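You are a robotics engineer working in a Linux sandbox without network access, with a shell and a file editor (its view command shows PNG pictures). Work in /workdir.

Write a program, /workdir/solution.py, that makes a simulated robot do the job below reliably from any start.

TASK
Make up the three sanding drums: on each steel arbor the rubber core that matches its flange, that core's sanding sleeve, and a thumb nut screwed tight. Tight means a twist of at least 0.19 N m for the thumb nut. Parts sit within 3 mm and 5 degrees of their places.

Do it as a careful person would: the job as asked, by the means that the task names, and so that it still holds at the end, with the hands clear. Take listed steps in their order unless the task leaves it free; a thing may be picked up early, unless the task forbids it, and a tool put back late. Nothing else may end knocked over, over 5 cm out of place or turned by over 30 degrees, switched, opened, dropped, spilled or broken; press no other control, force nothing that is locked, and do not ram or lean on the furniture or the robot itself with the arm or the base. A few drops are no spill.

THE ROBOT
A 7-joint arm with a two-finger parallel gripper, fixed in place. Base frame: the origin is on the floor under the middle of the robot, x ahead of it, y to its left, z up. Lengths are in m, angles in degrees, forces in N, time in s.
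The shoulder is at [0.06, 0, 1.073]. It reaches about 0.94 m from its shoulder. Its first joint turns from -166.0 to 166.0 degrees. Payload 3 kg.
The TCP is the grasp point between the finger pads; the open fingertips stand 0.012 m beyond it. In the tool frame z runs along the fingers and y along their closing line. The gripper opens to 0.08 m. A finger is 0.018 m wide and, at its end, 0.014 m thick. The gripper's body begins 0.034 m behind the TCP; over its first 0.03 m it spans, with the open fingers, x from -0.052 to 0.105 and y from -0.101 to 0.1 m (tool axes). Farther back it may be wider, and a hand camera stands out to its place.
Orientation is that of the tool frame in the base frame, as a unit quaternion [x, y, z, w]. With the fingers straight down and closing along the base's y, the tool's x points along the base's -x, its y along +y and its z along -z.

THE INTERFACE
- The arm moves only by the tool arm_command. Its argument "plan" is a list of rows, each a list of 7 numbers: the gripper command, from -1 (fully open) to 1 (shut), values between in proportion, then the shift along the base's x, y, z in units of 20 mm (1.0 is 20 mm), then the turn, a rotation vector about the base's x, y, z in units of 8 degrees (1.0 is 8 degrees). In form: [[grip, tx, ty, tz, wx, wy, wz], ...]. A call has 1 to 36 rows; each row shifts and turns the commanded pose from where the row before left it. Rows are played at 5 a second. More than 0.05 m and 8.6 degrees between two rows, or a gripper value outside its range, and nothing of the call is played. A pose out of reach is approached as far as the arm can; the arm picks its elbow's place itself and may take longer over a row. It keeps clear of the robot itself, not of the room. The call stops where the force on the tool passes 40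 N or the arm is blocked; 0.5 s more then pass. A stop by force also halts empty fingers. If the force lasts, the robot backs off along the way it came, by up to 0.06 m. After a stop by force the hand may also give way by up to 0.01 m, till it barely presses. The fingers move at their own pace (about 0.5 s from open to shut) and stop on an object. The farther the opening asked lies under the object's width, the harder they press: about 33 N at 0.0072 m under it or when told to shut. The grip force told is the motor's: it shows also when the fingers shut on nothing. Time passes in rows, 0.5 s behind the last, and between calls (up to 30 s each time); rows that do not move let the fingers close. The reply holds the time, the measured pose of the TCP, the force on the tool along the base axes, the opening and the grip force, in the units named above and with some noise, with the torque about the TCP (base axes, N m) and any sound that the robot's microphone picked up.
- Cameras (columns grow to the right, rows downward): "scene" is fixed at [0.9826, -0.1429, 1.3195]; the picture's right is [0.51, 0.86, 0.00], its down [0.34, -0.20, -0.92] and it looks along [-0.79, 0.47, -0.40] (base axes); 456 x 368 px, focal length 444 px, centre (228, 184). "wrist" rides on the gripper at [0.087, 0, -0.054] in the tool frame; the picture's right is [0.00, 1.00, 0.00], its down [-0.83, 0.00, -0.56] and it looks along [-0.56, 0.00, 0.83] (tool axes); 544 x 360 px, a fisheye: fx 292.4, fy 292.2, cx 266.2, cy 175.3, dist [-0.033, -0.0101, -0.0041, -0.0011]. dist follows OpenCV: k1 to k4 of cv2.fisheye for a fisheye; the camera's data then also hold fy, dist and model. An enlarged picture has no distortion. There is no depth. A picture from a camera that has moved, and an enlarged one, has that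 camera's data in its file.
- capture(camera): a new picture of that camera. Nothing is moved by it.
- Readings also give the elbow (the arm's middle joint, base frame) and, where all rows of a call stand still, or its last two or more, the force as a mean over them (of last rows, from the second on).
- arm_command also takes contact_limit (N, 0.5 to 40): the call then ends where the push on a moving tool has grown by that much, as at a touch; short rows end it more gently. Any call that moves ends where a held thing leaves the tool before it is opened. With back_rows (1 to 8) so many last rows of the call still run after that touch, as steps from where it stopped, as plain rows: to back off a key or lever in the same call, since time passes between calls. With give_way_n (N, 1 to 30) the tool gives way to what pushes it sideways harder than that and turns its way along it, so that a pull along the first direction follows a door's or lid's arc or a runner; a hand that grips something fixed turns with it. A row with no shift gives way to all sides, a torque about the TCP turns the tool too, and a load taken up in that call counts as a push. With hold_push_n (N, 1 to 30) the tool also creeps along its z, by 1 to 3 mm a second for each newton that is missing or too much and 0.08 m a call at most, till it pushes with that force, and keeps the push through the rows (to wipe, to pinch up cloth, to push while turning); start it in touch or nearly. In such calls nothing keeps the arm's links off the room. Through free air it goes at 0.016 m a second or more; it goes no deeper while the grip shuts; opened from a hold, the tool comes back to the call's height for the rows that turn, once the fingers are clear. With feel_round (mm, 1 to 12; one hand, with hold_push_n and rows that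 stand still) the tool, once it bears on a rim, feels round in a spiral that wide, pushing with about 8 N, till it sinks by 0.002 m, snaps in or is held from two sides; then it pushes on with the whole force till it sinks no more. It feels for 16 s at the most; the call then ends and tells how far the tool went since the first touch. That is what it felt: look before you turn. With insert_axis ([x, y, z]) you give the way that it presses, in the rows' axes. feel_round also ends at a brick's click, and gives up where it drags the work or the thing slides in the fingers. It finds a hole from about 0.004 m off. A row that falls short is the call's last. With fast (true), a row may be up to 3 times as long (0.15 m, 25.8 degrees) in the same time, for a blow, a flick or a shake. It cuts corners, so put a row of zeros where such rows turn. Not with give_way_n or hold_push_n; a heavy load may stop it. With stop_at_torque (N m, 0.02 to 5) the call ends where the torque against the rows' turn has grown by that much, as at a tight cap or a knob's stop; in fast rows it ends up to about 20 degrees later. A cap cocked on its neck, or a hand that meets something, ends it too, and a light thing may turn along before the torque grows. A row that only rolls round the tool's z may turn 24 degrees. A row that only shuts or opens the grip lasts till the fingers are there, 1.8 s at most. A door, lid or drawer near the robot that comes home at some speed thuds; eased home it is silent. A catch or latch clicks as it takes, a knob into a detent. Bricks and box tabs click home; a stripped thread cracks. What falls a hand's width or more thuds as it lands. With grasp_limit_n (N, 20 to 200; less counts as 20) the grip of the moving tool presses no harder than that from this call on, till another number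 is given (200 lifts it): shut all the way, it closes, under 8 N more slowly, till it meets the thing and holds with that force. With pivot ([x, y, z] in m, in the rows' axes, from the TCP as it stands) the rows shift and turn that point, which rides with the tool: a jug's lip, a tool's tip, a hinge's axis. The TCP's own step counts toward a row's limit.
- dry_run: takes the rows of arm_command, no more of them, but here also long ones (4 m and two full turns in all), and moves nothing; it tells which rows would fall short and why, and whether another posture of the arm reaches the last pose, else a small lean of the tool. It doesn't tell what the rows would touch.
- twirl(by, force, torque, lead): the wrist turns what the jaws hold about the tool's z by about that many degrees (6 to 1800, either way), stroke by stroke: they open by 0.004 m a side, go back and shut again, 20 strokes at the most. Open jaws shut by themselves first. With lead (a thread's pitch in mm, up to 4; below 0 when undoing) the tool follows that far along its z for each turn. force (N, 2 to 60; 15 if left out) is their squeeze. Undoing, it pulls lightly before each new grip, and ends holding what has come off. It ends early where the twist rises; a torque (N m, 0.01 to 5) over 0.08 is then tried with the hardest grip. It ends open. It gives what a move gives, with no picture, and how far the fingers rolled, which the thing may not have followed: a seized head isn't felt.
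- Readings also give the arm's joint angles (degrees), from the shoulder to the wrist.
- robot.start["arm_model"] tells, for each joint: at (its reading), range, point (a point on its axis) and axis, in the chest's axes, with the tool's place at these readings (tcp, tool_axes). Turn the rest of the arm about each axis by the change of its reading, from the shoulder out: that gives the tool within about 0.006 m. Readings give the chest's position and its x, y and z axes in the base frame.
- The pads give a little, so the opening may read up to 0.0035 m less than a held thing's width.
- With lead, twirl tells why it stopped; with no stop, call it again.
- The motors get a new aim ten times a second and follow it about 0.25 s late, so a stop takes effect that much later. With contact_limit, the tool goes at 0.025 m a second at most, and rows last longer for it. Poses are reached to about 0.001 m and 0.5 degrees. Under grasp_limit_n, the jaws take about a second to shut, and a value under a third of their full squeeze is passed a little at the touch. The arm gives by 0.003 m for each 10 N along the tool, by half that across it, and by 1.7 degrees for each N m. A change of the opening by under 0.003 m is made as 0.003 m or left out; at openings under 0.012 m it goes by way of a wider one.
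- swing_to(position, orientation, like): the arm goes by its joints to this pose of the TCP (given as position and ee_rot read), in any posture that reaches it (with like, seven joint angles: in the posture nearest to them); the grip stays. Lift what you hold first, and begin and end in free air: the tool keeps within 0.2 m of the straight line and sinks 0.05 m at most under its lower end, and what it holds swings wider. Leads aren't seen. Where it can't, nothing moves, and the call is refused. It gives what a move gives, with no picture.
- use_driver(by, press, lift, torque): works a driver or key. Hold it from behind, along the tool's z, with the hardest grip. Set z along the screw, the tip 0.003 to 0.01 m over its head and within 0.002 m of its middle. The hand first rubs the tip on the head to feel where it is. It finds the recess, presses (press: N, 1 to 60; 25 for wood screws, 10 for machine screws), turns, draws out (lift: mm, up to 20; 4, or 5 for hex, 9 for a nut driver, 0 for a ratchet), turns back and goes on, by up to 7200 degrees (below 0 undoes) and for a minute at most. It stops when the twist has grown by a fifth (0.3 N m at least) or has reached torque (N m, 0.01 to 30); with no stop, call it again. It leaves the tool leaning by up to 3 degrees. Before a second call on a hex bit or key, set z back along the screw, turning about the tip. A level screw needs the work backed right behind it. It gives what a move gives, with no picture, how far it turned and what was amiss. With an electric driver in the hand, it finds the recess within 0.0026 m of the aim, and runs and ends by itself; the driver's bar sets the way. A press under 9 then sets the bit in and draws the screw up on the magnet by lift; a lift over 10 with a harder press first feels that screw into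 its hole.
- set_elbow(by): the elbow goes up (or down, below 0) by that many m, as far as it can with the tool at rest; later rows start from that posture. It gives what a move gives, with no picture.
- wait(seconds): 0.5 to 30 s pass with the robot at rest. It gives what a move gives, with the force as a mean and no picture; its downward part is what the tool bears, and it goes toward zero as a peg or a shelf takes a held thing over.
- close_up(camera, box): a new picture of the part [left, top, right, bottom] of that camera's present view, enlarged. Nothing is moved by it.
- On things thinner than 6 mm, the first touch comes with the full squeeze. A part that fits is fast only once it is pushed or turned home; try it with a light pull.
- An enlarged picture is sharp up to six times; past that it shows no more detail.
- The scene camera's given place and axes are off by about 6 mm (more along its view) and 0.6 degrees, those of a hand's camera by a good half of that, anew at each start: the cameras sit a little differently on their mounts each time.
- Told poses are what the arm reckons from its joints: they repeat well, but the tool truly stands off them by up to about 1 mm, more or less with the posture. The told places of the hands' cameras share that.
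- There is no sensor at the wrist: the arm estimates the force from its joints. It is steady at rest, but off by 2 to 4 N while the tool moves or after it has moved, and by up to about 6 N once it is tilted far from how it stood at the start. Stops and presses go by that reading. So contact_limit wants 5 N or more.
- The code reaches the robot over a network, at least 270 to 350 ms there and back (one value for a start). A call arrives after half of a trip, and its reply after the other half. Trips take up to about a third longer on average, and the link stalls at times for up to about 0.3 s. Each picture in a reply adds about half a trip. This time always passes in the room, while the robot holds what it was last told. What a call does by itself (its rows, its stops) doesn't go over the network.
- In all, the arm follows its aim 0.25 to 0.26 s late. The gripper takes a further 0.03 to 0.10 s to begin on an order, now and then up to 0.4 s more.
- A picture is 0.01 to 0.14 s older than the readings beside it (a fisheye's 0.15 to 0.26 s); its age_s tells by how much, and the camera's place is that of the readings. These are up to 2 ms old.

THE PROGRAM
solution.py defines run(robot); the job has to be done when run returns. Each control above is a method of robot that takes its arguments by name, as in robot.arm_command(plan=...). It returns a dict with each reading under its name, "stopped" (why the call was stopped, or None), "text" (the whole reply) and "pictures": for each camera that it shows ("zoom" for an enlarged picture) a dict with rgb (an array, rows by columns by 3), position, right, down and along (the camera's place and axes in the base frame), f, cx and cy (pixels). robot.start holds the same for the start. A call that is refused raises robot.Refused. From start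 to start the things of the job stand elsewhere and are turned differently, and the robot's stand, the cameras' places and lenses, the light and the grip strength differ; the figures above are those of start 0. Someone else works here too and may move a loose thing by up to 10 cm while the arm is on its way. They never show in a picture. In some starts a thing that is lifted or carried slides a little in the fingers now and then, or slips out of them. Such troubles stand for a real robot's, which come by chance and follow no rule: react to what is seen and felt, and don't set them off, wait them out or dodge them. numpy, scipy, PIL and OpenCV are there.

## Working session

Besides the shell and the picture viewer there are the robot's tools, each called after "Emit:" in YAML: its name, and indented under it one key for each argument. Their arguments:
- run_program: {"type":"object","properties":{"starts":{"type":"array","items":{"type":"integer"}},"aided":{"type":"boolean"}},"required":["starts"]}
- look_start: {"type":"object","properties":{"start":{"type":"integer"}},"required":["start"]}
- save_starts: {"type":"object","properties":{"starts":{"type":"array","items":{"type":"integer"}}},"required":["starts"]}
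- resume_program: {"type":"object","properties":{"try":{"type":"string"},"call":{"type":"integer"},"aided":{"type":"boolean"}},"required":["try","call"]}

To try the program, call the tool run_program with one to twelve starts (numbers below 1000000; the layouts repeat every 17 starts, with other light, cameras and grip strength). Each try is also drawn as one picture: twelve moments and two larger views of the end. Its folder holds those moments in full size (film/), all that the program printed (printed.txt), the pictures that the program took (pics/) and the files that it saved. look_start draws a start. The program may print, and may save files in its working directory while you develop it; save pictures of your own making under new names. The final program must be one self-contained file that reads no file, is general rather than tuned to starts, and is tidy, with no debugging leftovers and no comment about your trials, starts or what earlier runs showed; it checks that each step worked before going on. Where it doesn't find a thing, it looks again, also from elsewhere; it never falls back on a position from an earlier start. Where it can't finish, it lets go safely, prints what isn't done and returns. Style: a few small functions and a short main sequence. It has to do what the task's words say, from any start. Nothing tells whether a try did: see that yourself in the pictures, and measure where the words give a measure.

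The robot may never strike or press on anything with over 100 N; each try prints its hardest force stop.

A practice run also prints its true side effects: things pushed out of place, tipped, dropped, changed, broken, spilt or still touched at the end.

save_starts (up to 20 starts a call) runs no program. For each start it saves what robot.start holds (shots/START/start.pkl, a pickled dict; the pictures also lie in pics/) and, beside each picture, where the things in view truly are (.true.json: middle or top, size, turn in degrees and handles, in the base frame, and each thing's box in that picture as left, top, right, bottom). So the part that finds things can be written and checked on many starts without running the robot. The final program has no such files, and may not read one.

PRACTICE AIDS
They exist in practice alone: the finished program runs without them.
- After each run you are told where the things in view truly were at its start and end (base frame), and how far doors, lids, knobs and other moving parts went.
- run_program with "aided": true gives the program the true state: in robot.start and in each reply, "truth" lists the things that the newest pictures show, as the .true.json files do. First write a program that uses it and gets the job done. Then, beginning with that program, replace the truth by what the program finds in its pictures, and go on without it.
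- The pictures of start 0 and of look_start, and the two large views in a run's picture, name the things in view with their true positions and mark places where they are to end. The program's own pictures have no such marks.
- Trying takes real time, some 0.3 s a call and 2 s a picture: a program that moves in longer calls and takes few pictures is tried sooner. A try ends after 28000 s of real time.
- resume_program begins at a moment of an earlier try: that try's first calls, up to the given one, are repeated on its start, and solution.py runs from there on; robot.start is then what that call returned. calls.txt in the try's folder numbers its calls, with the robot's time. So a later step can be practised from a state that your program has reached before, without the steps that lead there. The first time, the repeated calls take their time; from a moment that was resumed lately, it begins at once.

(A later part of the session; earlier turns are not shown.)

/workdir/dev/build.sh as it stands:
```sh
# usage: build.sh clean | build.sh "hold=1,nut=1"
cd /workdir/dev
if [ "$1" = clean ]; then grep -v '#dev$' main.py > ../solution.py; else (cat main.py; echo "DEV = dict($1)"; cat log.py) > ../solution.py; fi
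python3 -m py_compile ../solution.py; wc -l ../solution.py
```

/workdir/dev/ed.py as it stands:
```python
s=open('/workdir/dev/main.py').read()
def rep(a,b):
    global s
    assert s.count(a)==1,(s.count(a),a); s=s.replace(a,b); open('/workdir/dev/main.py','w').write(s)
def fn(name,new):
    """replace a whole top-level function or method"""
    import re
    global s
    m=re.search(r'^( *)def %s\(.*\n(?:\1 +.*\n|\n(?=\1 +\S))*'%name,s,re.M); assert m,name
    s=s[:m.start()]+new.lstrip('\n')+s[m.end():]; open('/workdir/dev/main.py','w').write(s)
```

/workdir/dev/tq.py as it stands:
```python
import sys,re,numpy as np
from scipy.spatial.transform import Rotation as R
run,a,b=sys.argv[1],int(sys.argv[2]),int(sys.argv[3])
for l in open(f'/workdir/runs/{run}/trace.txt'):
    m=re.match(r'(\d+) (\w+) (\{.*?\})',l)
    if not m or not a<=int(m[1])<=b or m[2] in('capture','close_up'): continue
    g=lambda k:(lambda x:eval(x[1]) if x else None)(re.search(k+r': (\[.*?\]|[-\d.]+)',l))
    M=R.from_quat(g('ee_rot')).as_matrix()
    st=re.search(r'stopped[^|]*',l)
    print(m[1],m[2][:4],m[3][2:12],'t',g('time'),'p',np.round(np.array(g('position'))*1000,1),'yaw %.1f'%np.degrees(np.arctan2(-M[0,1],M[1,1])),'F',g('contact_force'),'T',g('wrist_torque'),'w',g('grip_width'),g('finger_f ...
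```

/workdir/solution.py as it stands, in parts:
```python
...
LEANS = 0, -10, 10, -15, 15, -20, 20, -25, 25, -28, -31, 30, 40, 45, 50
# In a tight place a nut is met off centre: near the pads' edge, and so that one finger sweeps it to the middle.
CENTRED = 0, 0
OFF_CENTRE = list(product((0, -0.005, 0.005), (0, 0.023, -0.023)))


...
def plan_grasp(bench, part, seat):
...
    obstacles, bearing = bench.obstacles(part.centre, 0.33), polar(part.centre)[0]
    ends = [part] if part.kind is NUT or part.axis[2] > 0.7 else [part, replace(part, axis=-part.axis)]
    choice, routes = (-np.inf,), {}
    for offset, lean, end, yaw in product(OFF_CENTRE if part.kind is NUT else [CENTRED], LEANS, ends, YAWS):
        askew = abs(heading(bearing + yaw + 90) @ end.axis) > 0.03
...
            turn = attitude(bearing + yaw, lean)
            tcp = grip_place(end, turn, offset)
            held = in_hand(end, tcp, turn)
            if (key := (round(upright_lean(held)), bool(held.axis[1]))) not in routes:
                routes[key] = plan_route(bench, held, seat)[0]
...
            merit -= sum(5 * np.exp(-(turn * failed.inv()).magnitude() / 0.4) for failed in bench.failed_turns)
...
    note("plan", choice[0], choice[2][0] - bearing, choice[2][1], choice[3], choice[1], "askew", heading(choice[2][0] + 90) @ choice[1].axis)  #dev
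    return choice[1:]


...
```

```bash
cd /workdir; for r in 1010 7; do grep -A7 "plan -[4-9]" runs/046_start$r/notes.txt; done; grep -A7 "plan -[2-9]" runs/046_start13/notes.txt; sed -n 7,60p runs/046_start28/notes.txt | cut -c1-220
```

```text
137 229 plan -5.84 21 -31 (-0.005, 0.023) <nut25 [16.7 -769.1 868.0] tilt 0 err [0.7 -1.1 0.0] truetilt 0> askew 0
140 248 close 0.781 <nut25 [16.0 -768.4 868.0] tilt 0 err [0.0 -0.4 0.0] truetilt 0> [-0.6 0.7 0.0]
143 259 grip 0.0235 41.5 [0.7 0.4 -0.6]
147 266 hold <nut25 [185.9 -614.6 1047.4] tilt 0 err [0.9 -0.6 -0.6] truetilt 1> [-1.7 0.0 13.0] [-51.5 0.0 -85.7]
149 273 lower 48 -31 [-0.5 -0.1 -0.2] None
150 277 feel [-0.4 -0.1 -0.2] it sank and bears again, or is held from two sides ['chest axes: [[1.0, 0.0, 0.0], [0.0, 1.0, 0.0], [0.0, 0.0, 1.0]]', 'it sank and bears again, or is held from 
155 283 confirm 0.716 <nut25 [185.3 -614.3 949.0] tilt 0 err [0.3 -0.3 0.0] truetilt 0> [-0.8 0.4 -0.5]
158 286 confirm 0.686 <nut25 [185.5 -614.4 948.9] tilt 0 err [0.5 -0.4 -0.1] truetilt 0> [-0.6 0.3 -0.6]
137 216 plan -5.76 21 -31 (-0.005, 0.023) <nut25 [15.5 -767.2 868.0] tilt 0 err [0.5 0.8 0.0] truetilt 0> askew 0
140 235 close 0.813 <nut25 [15.0 -766.5 868.0] tilt 0 err [-0.0 1.5 0.0] truetilt 0> [-0.5 0.7 0.0]
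143 246 grip 0.0238 33.2 [-0.2 0.8 -0.7]
147 253 hold <nut25 [185.0 -613.5 1047.7] tilt 0 err [-1.0 0.5 0.7] truetilt 1> [-2.2 0.0 13.4] [-51.7 0.0 -85.6]
149 260 lower 48 -31.1 [-0.8 0.2 0.3] None
150 264 feel [-1.2 0.3 -0.0] it sank and bears again, or is held from two sides ['chest axes: [[1.0, 0.0, 0.0], [0.0, 1.0, 0.0], [0.0, 0.0, 1.0]]', 'it sank and bears again, or is held from 
155 271 confirm 0.732 <nut25 [184.4 -613.3 949.6] tilt 0 err [-0.6 0.7 0.6] truetilt 0> [-0.8 0.4 0.1]
158 274 confirm 0.71 <nut25 [184.4 -613.3 949.4] tilt 0 err [-0.6 0.7 0.4] truetilt 0> [-0.8 0.4 -0.1]
175 287 plan -2.84 186 45 (0, 0) <sleeve44 [811.6 145.7 884.5] tilt 0 err [-0.4 -1.3 0.5] truetilt 0> askew 0
178 296 close 0.865 <sleeve44 [810.7 146.9 884.5] tilt 0 err [-1.3 -0.1 0.5] truetilt 0> [-0.8 1.2 0.0]
181 308 grip 0.0419 18.5 [-0.3 -0.2 -0.3]
185 315 hold <sleeve44 [664.8 256.8 1076.0] tilt 0 err [-0.2 -0.2 -0.0] truetilt 0> [-5.2 -0.0 12.6] [71.1 0.0 -70.3]
187 324 lower 156 45.3 [0.0 -0.5 0.2] the force on the tool changed by as much as was asked
192 332 confirm 0.799 <sleeve44 [664.3 256.2 908.2] tilt 0 err [-0.7 -0.8 0.2] truetilt 0> [0.1 -1.0 -0.3]
194 342 plan -0.41 9 -10 (0, 0) <sleeve56 [508.3 198.1 884.5] tilt 0 err [0.3 -0.9 0.5] truetilt 0> askew 0
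197 345 close 0.959 <sleeve56 [507.3 199.1 884.5] tilt 0 err [-0.7 0.1 0.5] truetilt 0> [-1.0 1.1 0.0]
97 133 still 1 0.981 1 0.98 0.984 0.891 0.747 0.956 0.902
99 142 plan -0.119 63 0 (0, 0) <core26 [626.3 -48.8 885.0] tilt 0 err [-0.7 0.2 0.0] truetilt 0> askew 0
102 146 close 0.829 <core26 [626.8 -48.4 885.0] tilt 0 err [-0.2 0.6 0.0] truetilt 0> [0.5 0.4 0.0]
105 156 grip 0 26.8 [-0.0 0.0 0.4]
105 156 TROUBLE the fingers did not close on the core
154 226 still 1 0.985 0.979 0.988 0.928 0.72 0.947 0.896
154 226 spots 0.955 [550.7 -107.6 868.0] 0.826 [913.5 -293.9 892.0] 0.69 [913.7 -107.9 956.0] 0.516 [487.9 198.5 884.0] 0.426 [751.6 -206.7 876.0]
163 248    posture 0.905 <core26 [550.5 -104.1 873.8] tilt 90 err [0.5 0.9 0.8] truetilt 90>
165 256 plan -6.17 -78 0 (0, 0) <core26 [550.5 -104.1 873.8] tilt 90 err [0.5 0.9 0.8] truetilt 90> askew -0.797
168 263 close 0.981 <core26 [550.5 -104.0 873.8] tilt 90 err [0.5 1.0 0.8] truetilt 90> [-0.0 0.1 0.0]
171 275 grip 0.0246 19.8 [0.3 -0.5 -0.6]
173 278 aside -0.196 [494.0 288.5 874.0]
176 286 hold <core26 [493.8 287.9 994.3] tilt 90 err [1.8 16.9 1.3] truetilt 89> [5.3 -0.0 6.3] [-60.7 -79.5 1.1]
178 294 lower 57 -0.993 [-0.5 -0.3 -0.2] the force on the tool changed by as much as was asked
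227 367 still 0.998 0.976 0.98 0.988 0.957 0.707 0.957 0.904
227 367 spots 0.898 [494.0 276.5 876.0] 0.94 [719.3 648.3 900.0] 0.518 [487.9 198.5 884.0] 0.488 [478.9 225.5 948.0] 0.685 [854.2 540.2 924.0]
236 388    posture 0.89 <core26 [492.1 270.9 872.9] tilt 90 err [-0.9 0.9 -0.1] truetilt 90>
238 397 plan -2.06 54 45 (0, 0) <core26 [492.1 270.9 872.9] tilt 90 err [-0.9 0.9 -0.1] truetilt 90> askew -0.00345
241 404 close 0.89 <core26 [492.4 271.1 872.9] tilt 90 err [-0.6 1.1 -0.1] truetilt 90> [0.3 0.2 0.0]
244 417 grip 0.0242 16.7 [-0.0 0.3 0.6]
248 427 hold <core26 [614.9 185.7 1038.7] tilt 0 err [-0.1 0.7 0.7] truetilt 1> [4.9 -0.0 13.8] [-70.3 -0.0 -71.2]
249 434 lower -78 -44.6 [0.3 -0.0 22.3] the force on the tool changed by as much as was asked
250 453 feel [-0.2 0.6 0.2] None ['chest position: [-0.0003, -0.0002, 1.0731]', 'chest axes: [[1.0, 0.0, 0.0002], [0.0, 1.0, 0.0001], [-0.0002,
255 461 confirm 0.99 <core26 [613.8 185.9 909.3] tilt 0 err [-0.2 0.9 0.3] truetilt 0> [-0.1 0.4 0.3]
257 467 plan -0.0691 45 0 (0, 0) <core38 [575.1 405.3 885.0] tilt 0 err [-0.9 0.3 0.0] truetilt 0> askew 0
260 471 close 0.951 <core38 [575.1 405.6 885.0] tilt 0 err [-0.9 0.6 0.0] truetilt 0> [0.1 0.3 0.0]
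263 481 grip 0.0367 17 [-0.4 0.5 0.4]
267 487 hold <core38 [613.3 109.0 990.9] tilt 0 err [0.3 0.0 -0.1] truetilt 0> [0.4 -0.0 15.4] [0.2 0.0 -100.0]
269 494 lower 48 0.0956 [-0.0 0.4 -0.1] None
274 500 confirm 0.97 <core38 [613.5 108.7 909.6] tilt 0 err [-0.5 0.7 0.6] truetilt 0> [-0.3 0.3 0.6]
276 504 plan -0.111 15 0 (0, 0) <core50 [636.6 278.5 885.0] tilt 0 err [-0.4 -0.5 0.0] truetilt 0> askew 0
279 508 close 0.956 <core50 [636.8 279.3 885.0] tilt 0 err [-0.2 0.3 0.0] truetilt 0> [0.2 0.8 0.0]
282 518 grip 0.048 16.5 [-0.0 0.1 0.3]
286 524 hold <core50 [614.5 20.3 992.4] tilt 0 err [0.5 0.3 0.4] truetilt 0> [0.1 -0.0 15.3] [-0.4 0.0 -100.0]
287 527 lower 48 -0.255 [0.4 0.4 56.4] the force on the tool changed by as much as was asked
288 536 feel [-0.1 0.2 -0.1] it sank and bears again, or is held from two sides ['chest axes: [[1.0, 0.0, 0.0], [0.0, 1.0, 0.0], [0.0, 0.0, 1.0]]', 'it sank and bears again, or is held from 
293 542 confirm 0.977 <core50 [613.7 20.5 909.5] tilt 0 err [-0.3 0.5 0.5] truetilt 0> [-0.1 0.3 0.5]
295 546 plan -0.25 36 0 (0, 0) <sleeve32 [553.9 13.3 884.5] tilt 0 err [0.9 -0.7 0.5] truetilt 0> askew 0
298 549 close 0.755 <sleeve32 [553.3 14.9 884.5] tilt 0 err [0.3 0.9 0.5] truetilt 0> [-0.5 1.6 0.0]
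301 558 grip 0.0308 16.6 [-0.2 0.2 0.3]
305 564 hold <sleeve32 [614.7 185.9 991.7] tilt 0 err [-0.3 0.9 -0.3] truetilt 0> [-0.1 -0.0 15.3] [0.2 0.0 -100.0]
307 570 lower 48 0.108 [0.0 -0.1 -0.1] the force on the tool changed by as much as was asked
312 576 confirm 0.822 <sleeve32 [614.0 186.1 907.8] tilt 0 err [0.0 1.1 -0.2] truetilt 0> [0.1 0.6 -0.7]
314 581 plan -0.0889 33 0 (0, 0) <sleeve44 [470.5 55.5 884.5] tilt 0 err [-0.5 -0.5 0.5] truetilt 0> askew 0
317 584 close 0.939 <sleeve44 [470.6 56.8 884.5] tilt 0 err [-0.4 0.8 0.5] truetilt 0> [0.2 1.2 0.0]
320 594 grip 0.0425 16.4 [0.1 0.4 0.6]
324 599 hold <sleeve44 [614.5 108.6 991.4] tilt 0 err [0.5 0.6 0.4] truetilt 0> [0.3 -0.0 15.6] [0.1 -0.0 -100.0]
326 606 lower 48 0.0401 [0.4 -0.3 -0.0] None
331 612 confirm 0.681 <sleeve44 [614.1 108.7 907.8] tilt 0 err [0.1 0.7 -0.2] truetilt 0> [0.2 0.4 -0.7]
333 616 plan -0.106 27 0 (0, 0) <sleeve56 [488.2 194.8 884.5] tilt 0 err [-0.8 -0.2 0.5] truetilt 0> askew 0
336 620 close 0.899 <sleeve56 [488.5 196.2 884.5] tilt 0 err [-0.5 1.2 0.5] truetilt 0> [0.3 1.3 0.0]
339 629 grip 0.0542 17.1 [-0.4 0.4 0.4]
343 636 hold <sleeve56 [613.4 21.3 990.9] tilt 0 err [0.4 0.3 -0.1] truetilt 0> [0.1 -0.0 15.4] [-0.0 -0.0 -100.0]
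345 642 lower 48 -0.00378 [0.2 -0.0 -0.0] None
```

```bash
cd /workdir/dev; python3 tq.py 046_start28 100 110; ls ../runs/046_start28/film; for r in 1001 1008 1009 1010; do echo $r; cat ../runs/044_start$r/printed.txt | sort | uniq -c; done
```

```text
100 arm_  t 144.3 p [ 626.7  -48.7 1009.3] yaw 58.2 F [-1.0, -0.1, -3.9] T [0.08, -0.17, 0.01] w 0.0378 0.1 j7 -63.7 
101 wait seconds':  t 145.7 p [ 626.7  -48.7 1008.9] yaw 57.9 F [-0.8, -0.6, -3.8] T [0.15, -0.15, 0.02] w 0.0378 0.0 j7 -63.4 
103 arm_ contact_li t 151.1 p [626.8 -48.4 912.8] yaw 58.3 F [-1.2, 1.7, -2.4] T [-0.08, -0.18, 0.07] w 0.0378 0.0 j7 -65.3 
104 arm_ contact_li t 153.0 p [626.7 -48.5 900.2] yaw 57.8 F [1.0, 0.3, -2.7] T [0.02, 0.03, 0.2] w 0.0378 0.0 j7 -64.9 
105 arm_ grasp_limi t 156.0 p [626.8 -48.4 900.4] yaw 57.8 F [0.9, 0.5, -2.5] T [0.01, 0.02, 0.21] w 0.0 26.8 j7 -65.0 
106 arm_  t 157.7 p [626.8 -48.4 900.4] yaw 57.8 F [1.0, 0.3, -2.5] T [0.03, 0.04, 0.2] w 0.0129 0.1 j7 -65.0 
107 arm_  t 159.8 p [ 626.4  -48.4 1010.4] yaw 57.8 F [0.5, 0.5, -3.1] T [0.1, -0.05, 0.09] w 0.0129 0.0 j7 -63.5 
108 arm_  t 162.1 p [ 530.9   91.8 1179.3] yaw 11.0 F [1.7, 0.4, -2.8] T [0.03, 0.12, 0.15] w 0.08 0.0 j7 -0.1 
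109 swin position': t 163.2 p [ 531.3   91.8 1180.2] yaw 11.0 F [1.1, 0.7, -3.0] T [0.01, 0.13, 0.23] w 0.08 0.0 j7 -0.1 
110 arm_  t 167.9 p [ 676.8 -216.7 1159.1] yaw 145.8 F [1.2, 1.1, -1.3] T [0.02, 0.02, 0.05] w 0.08 0.1 j7 -159.2 
00_0s.png
01_36s.png
02_61s.png
03_99s.png
04_141s.png
05_179s.png
06_255s.png
07_319s.png
08_453s.png
09_629s.png
10_699s.png
11_784s.png
1001
      1 The large drum is done.
      1 The medium drum is done.
      1 The small drum is done.
      1 Trouble with a core: the fingers did not close on the core
1008
      1 The large drum is done.
      1 The medium drum is done.
      1 The small drum is done.
      1 Trouble with a core: stopped in row 6: the held thing left the tool; the commanded pose is now the measured one
      1 Trouble with a core: the fingers did not close on the core
1009
      1 The large drum is done.
      1 The medium drum is done.
      1 The small drum is done.
      1 Trouble with a core: the fingers did not close on the core
1010
      1 The large drum is not done: nut.
      1 The medium drum is done.
      1 The small drum is done.
      1 Trouble with a core: the fingers did not close on the core
      1 Trouble with a nut: stopped in row 1: the force on the tool changed by as much as was asked; the commanded pose now lies on the row's line, as far along as the tool got
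      3 Trouble with a nut: stopped in row 24: the force on the tool changed by as much as was asked; the commanded pose now lies on the row's line, as far along as the tool got
      1 Trouble with a nut: stopped in row 24: the force on the tool passed its limit at 40 N (the readings are from after the stop); the commanded pose is now the measured one
      4 Trouble with a nut: stopped in row 27: the force on the tool changed by as much as was asked; the commanded pose now lies on the row's line, as far along as the tool got
      1 Trouble with a nut: stopped in row 2: the force on the tool changed by as much as was asked; the commanded pose now lies on the row's line, as far along as the tool got
      2 Trouble with a nut: stopped in row 36: the force on the tool changed by as much as was asked; the commanded pose now lies on the row's line, as far along as the tool got
      1 Trouble with a nut: stopped in row 3: the force on the tool changed by as much as was asked; the commanded pose now lies on the row's line, as far along as the tool got
      1 Trouble with a nut: stopped in row 4: the force on the tool changed by as much as was asked; the commanded pose now lies on the row's line, as far along as the tool got
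```

View /workdir/runs/046_start28/film.png

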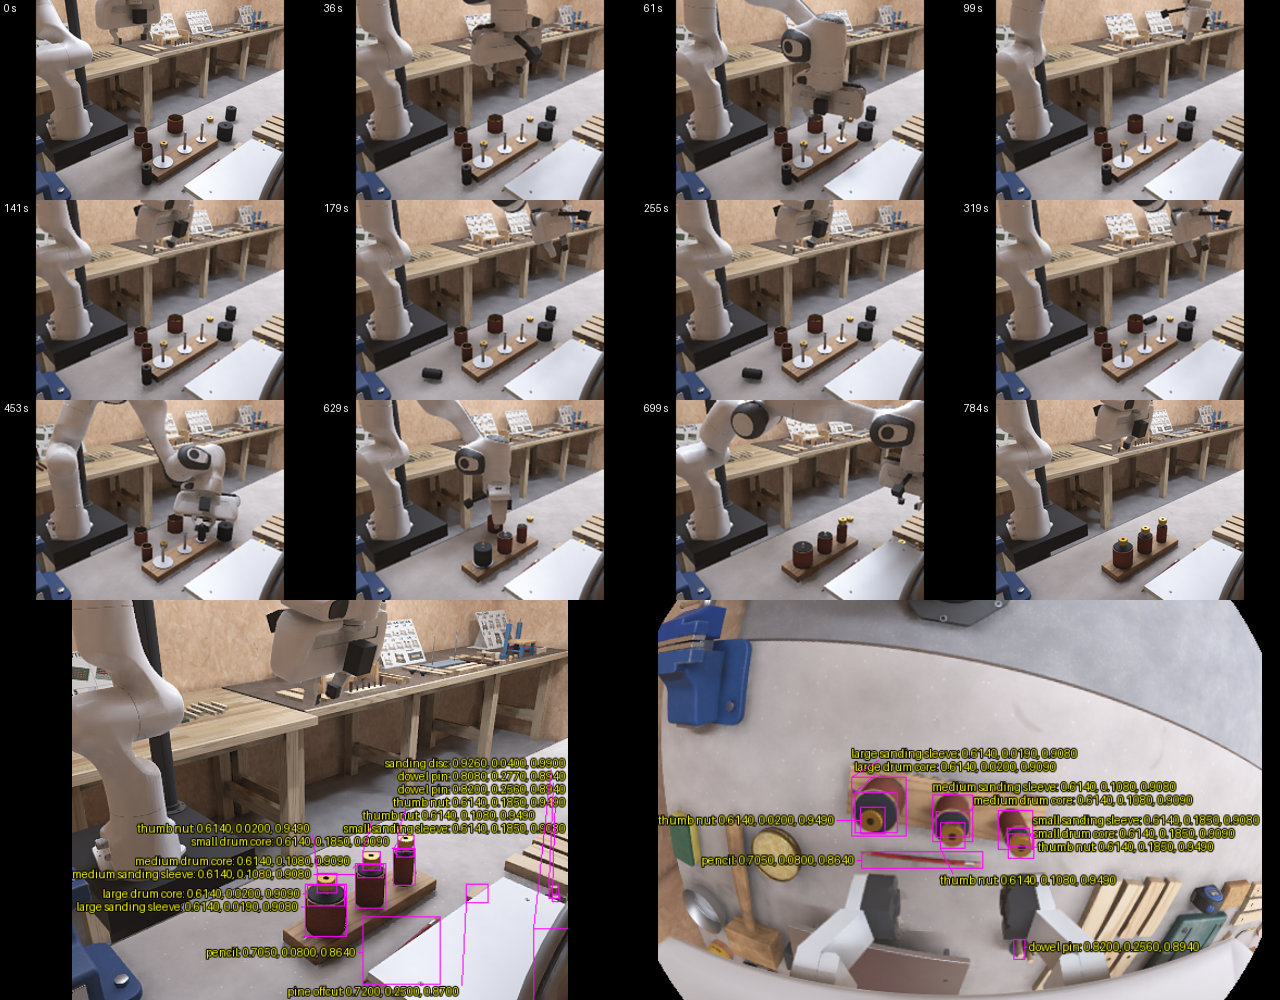

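```bash
cd /workdir/dev; python3 - <<'E'
from ed import *
rep('''# In a tight place a nut is met off centre: near the pads' edge, and so that one finger sweeps it to the middle.
CENTRED = 0, 0
OFF_CENTRE = list(product((0, -0.005, 0.005), (0, 0.023, -0.023)))
''','''
# Where the hand meets a part, along the tool's x and y. In a tight place a nut is met near the edge of the pads, or
# so that one finger sweeps it to the middle.
CENTRED = 0, 0
NUT_OFFSETS = list(product((0, -0.005, 0.005), (0, 0.023, -0.023)))
''')
rep("OFF_CENTRE if","NUT_OFFSETS if")
E
sh build.sh clean; awk 'length>120' ../solution.py; grep -n "#dev\|note(\|dump(" ../solution.py; python3 -m pyflakes ../solution.py 2>/dev/null; cp ../solution.py old/solution_047.py; diff old/solution_044.py ../solution.py
```

```text
946 ../solution.py
32a33
> ROOMY = 0.13  # farther back than this the sander crowds the hand
43c44
<     [-20, 20, -103, 103, -34], [-25, 25, -103, 103, -48], [-32, 32, -103, 103, -72], [-53, 0, -18, 18, -46],
---
>     [-20, 20, -103, 103, -34], [-25, 25, -103, 103, -48], [-32, 32, -103, 103, -72], [-54, 0, -19, 19, -46],
50c51,55
< SWEEP = 0.0215  # in a tight place a nut is met off centre, and one finger sweeps it this far to the middle
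---
> 
> # Where the hand meets a part, along the tool's x and y. In a tight place a nut is met near the edge of the pads, or
> # so that one finger sweeps it to the middle.
> CENTRED = 0, 0
> NUT_OFFSETS = list(product((0, -0.005, 0.005), (0, 0.023, -0.023)))
603c608
<         return point - max((point - self.middle) @ self.axes[1] - 0.13, 0) * self.axes[1]
---
>         return point - max((point - self.middle) @ self.axes[1] - ROOMY, 0) * self.axes[1]
657c662
<     berths = np.where(points[near, 2] > TALL, 0.003, 0.001)
---
>     tall = points[near, 2] > TALL
659c664
<     return (weights[near] @ np.exp(-gaps.min(1) / berths)
---
>     return (weights[near] @ np.exp(-gaps.min(1) / np.where(tall, 0.003, 0.001))
661a667
>             + 15 * np.exp(-gaps[tall & (weights[near] == 1)].min(initial=1) / 0.0015)
671,672c677,678
< def grip_place(part, turn, sweep):
<     tcp = part.centre + turn.apply(part.kind.grip * turn.inv().apply(part.axis) * [1, 0, 1] - [0, sweep, PAD])
---
> def grip_place(part, turn, offset):
>     tcp = part.centre + turn.apply(part.kind.grip * turn.inv().apply(part.axis) * [1, 0, 1] - [*offset, PAD])
713c719
<     """The part with its axis toward the end that is to be its top, and the attitude and sweep to take it with."""
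---
>     """The part with its axis toward the end that is to be its top, and the attitude and offset to take it with."""
717c723
<     for sweep, lean, end, yaw in product((0, SWEEP, -SWEEP) if part.kind is NUT else [0], LEANS, ends, YAWS):
---
>     for offset, lean, end, yaw in product(NUT_OFFSETS if part.kind is NUT else [CENTRED], LEANS, ends, YAWS):
719c725
<         if (merit := -awkward(yaw) - abs(lean) / 40 - 2 * bool(sweep) - 2 * askew) > choice[0]:
---
>         if (merit := -awkward(yaw) - abs(lean) / 40 - np.abs(offset) @ [100, 80] - 2 * askew) > choice[0]:
721c727
<             tcp = grip_place(end, turn, sweep)
---
>             tcp = grip_place(end, turn, offset)
725c731
<             merit += routes[key] - risk(obstacles, tcp, turn, held.opening, sweep)
---
>             merit += routes[key] - risk(obstacles, tcp, turn, held.opening, offset[1])
727c733
<             choice = best([choice, (merit, end, (bearing + yaw, lean), sweep)])
---
>             choice = best([choice, (merit, end, (bearing + yaw, lean), offset)])
733c739
< def grip(hand, bench, part, angles, sweep=0):
---
> def grip(hand, bench, part, angles, offset=CENTRED):
736c742
<     tcp = grip_place(part, turn, sweep)
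---
>     tcp = grip_place(part, turn, offset)
738c744
<     hand.opening = min(in_hand(part, tcp, turn).opening + 2 * abs(sweep), OPEN)
---
>     hand.opening = min(in_hand(part, tcp, turn).opening + 2 * abs(offset[1]), OPEN)
741c747
<     tcp = grip_place(part, turn, sweep)
---
>     tcp = grip_place(part, turn, offset)
915a922,934
> def work_order(bench):
>     """Kind by kind, but a nut by the sander's table goes on the small drum before the other drums bar the way to it."""
>     def hemmed_in(part):
>         along, back, _ = bench.axes @ (part.centre - bench.middle)
>         return part.kind is NUT and back > ROOMY and SANDER_TABLE[0][0] < along < SANDER_TABLE[0][1]
> 
>     jobs = list(product(KINDS, range(len(SIZES))))
>     if any(map(hemmed_in, bench.loose)):
>         bench.loose.sort(key=hemmed_in, reverse=True)
>         jobs.sort(key=lambda job: job[1] > 0)
>     return jobs
> 
> 
920c939
<         for _, kind, size in product(range(2), KINDS, range(len(SIZES))):
---
>         for kind, size in 2 * work_order(bench):
```

```bash
cd /workdir; ls runs | tail -6; cmp solution.py dev/old/solution_047.py && echo same
```

```text
044_start1011
045_start1010
046_start1010
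046_start13
046_start28
046_start7
same
```

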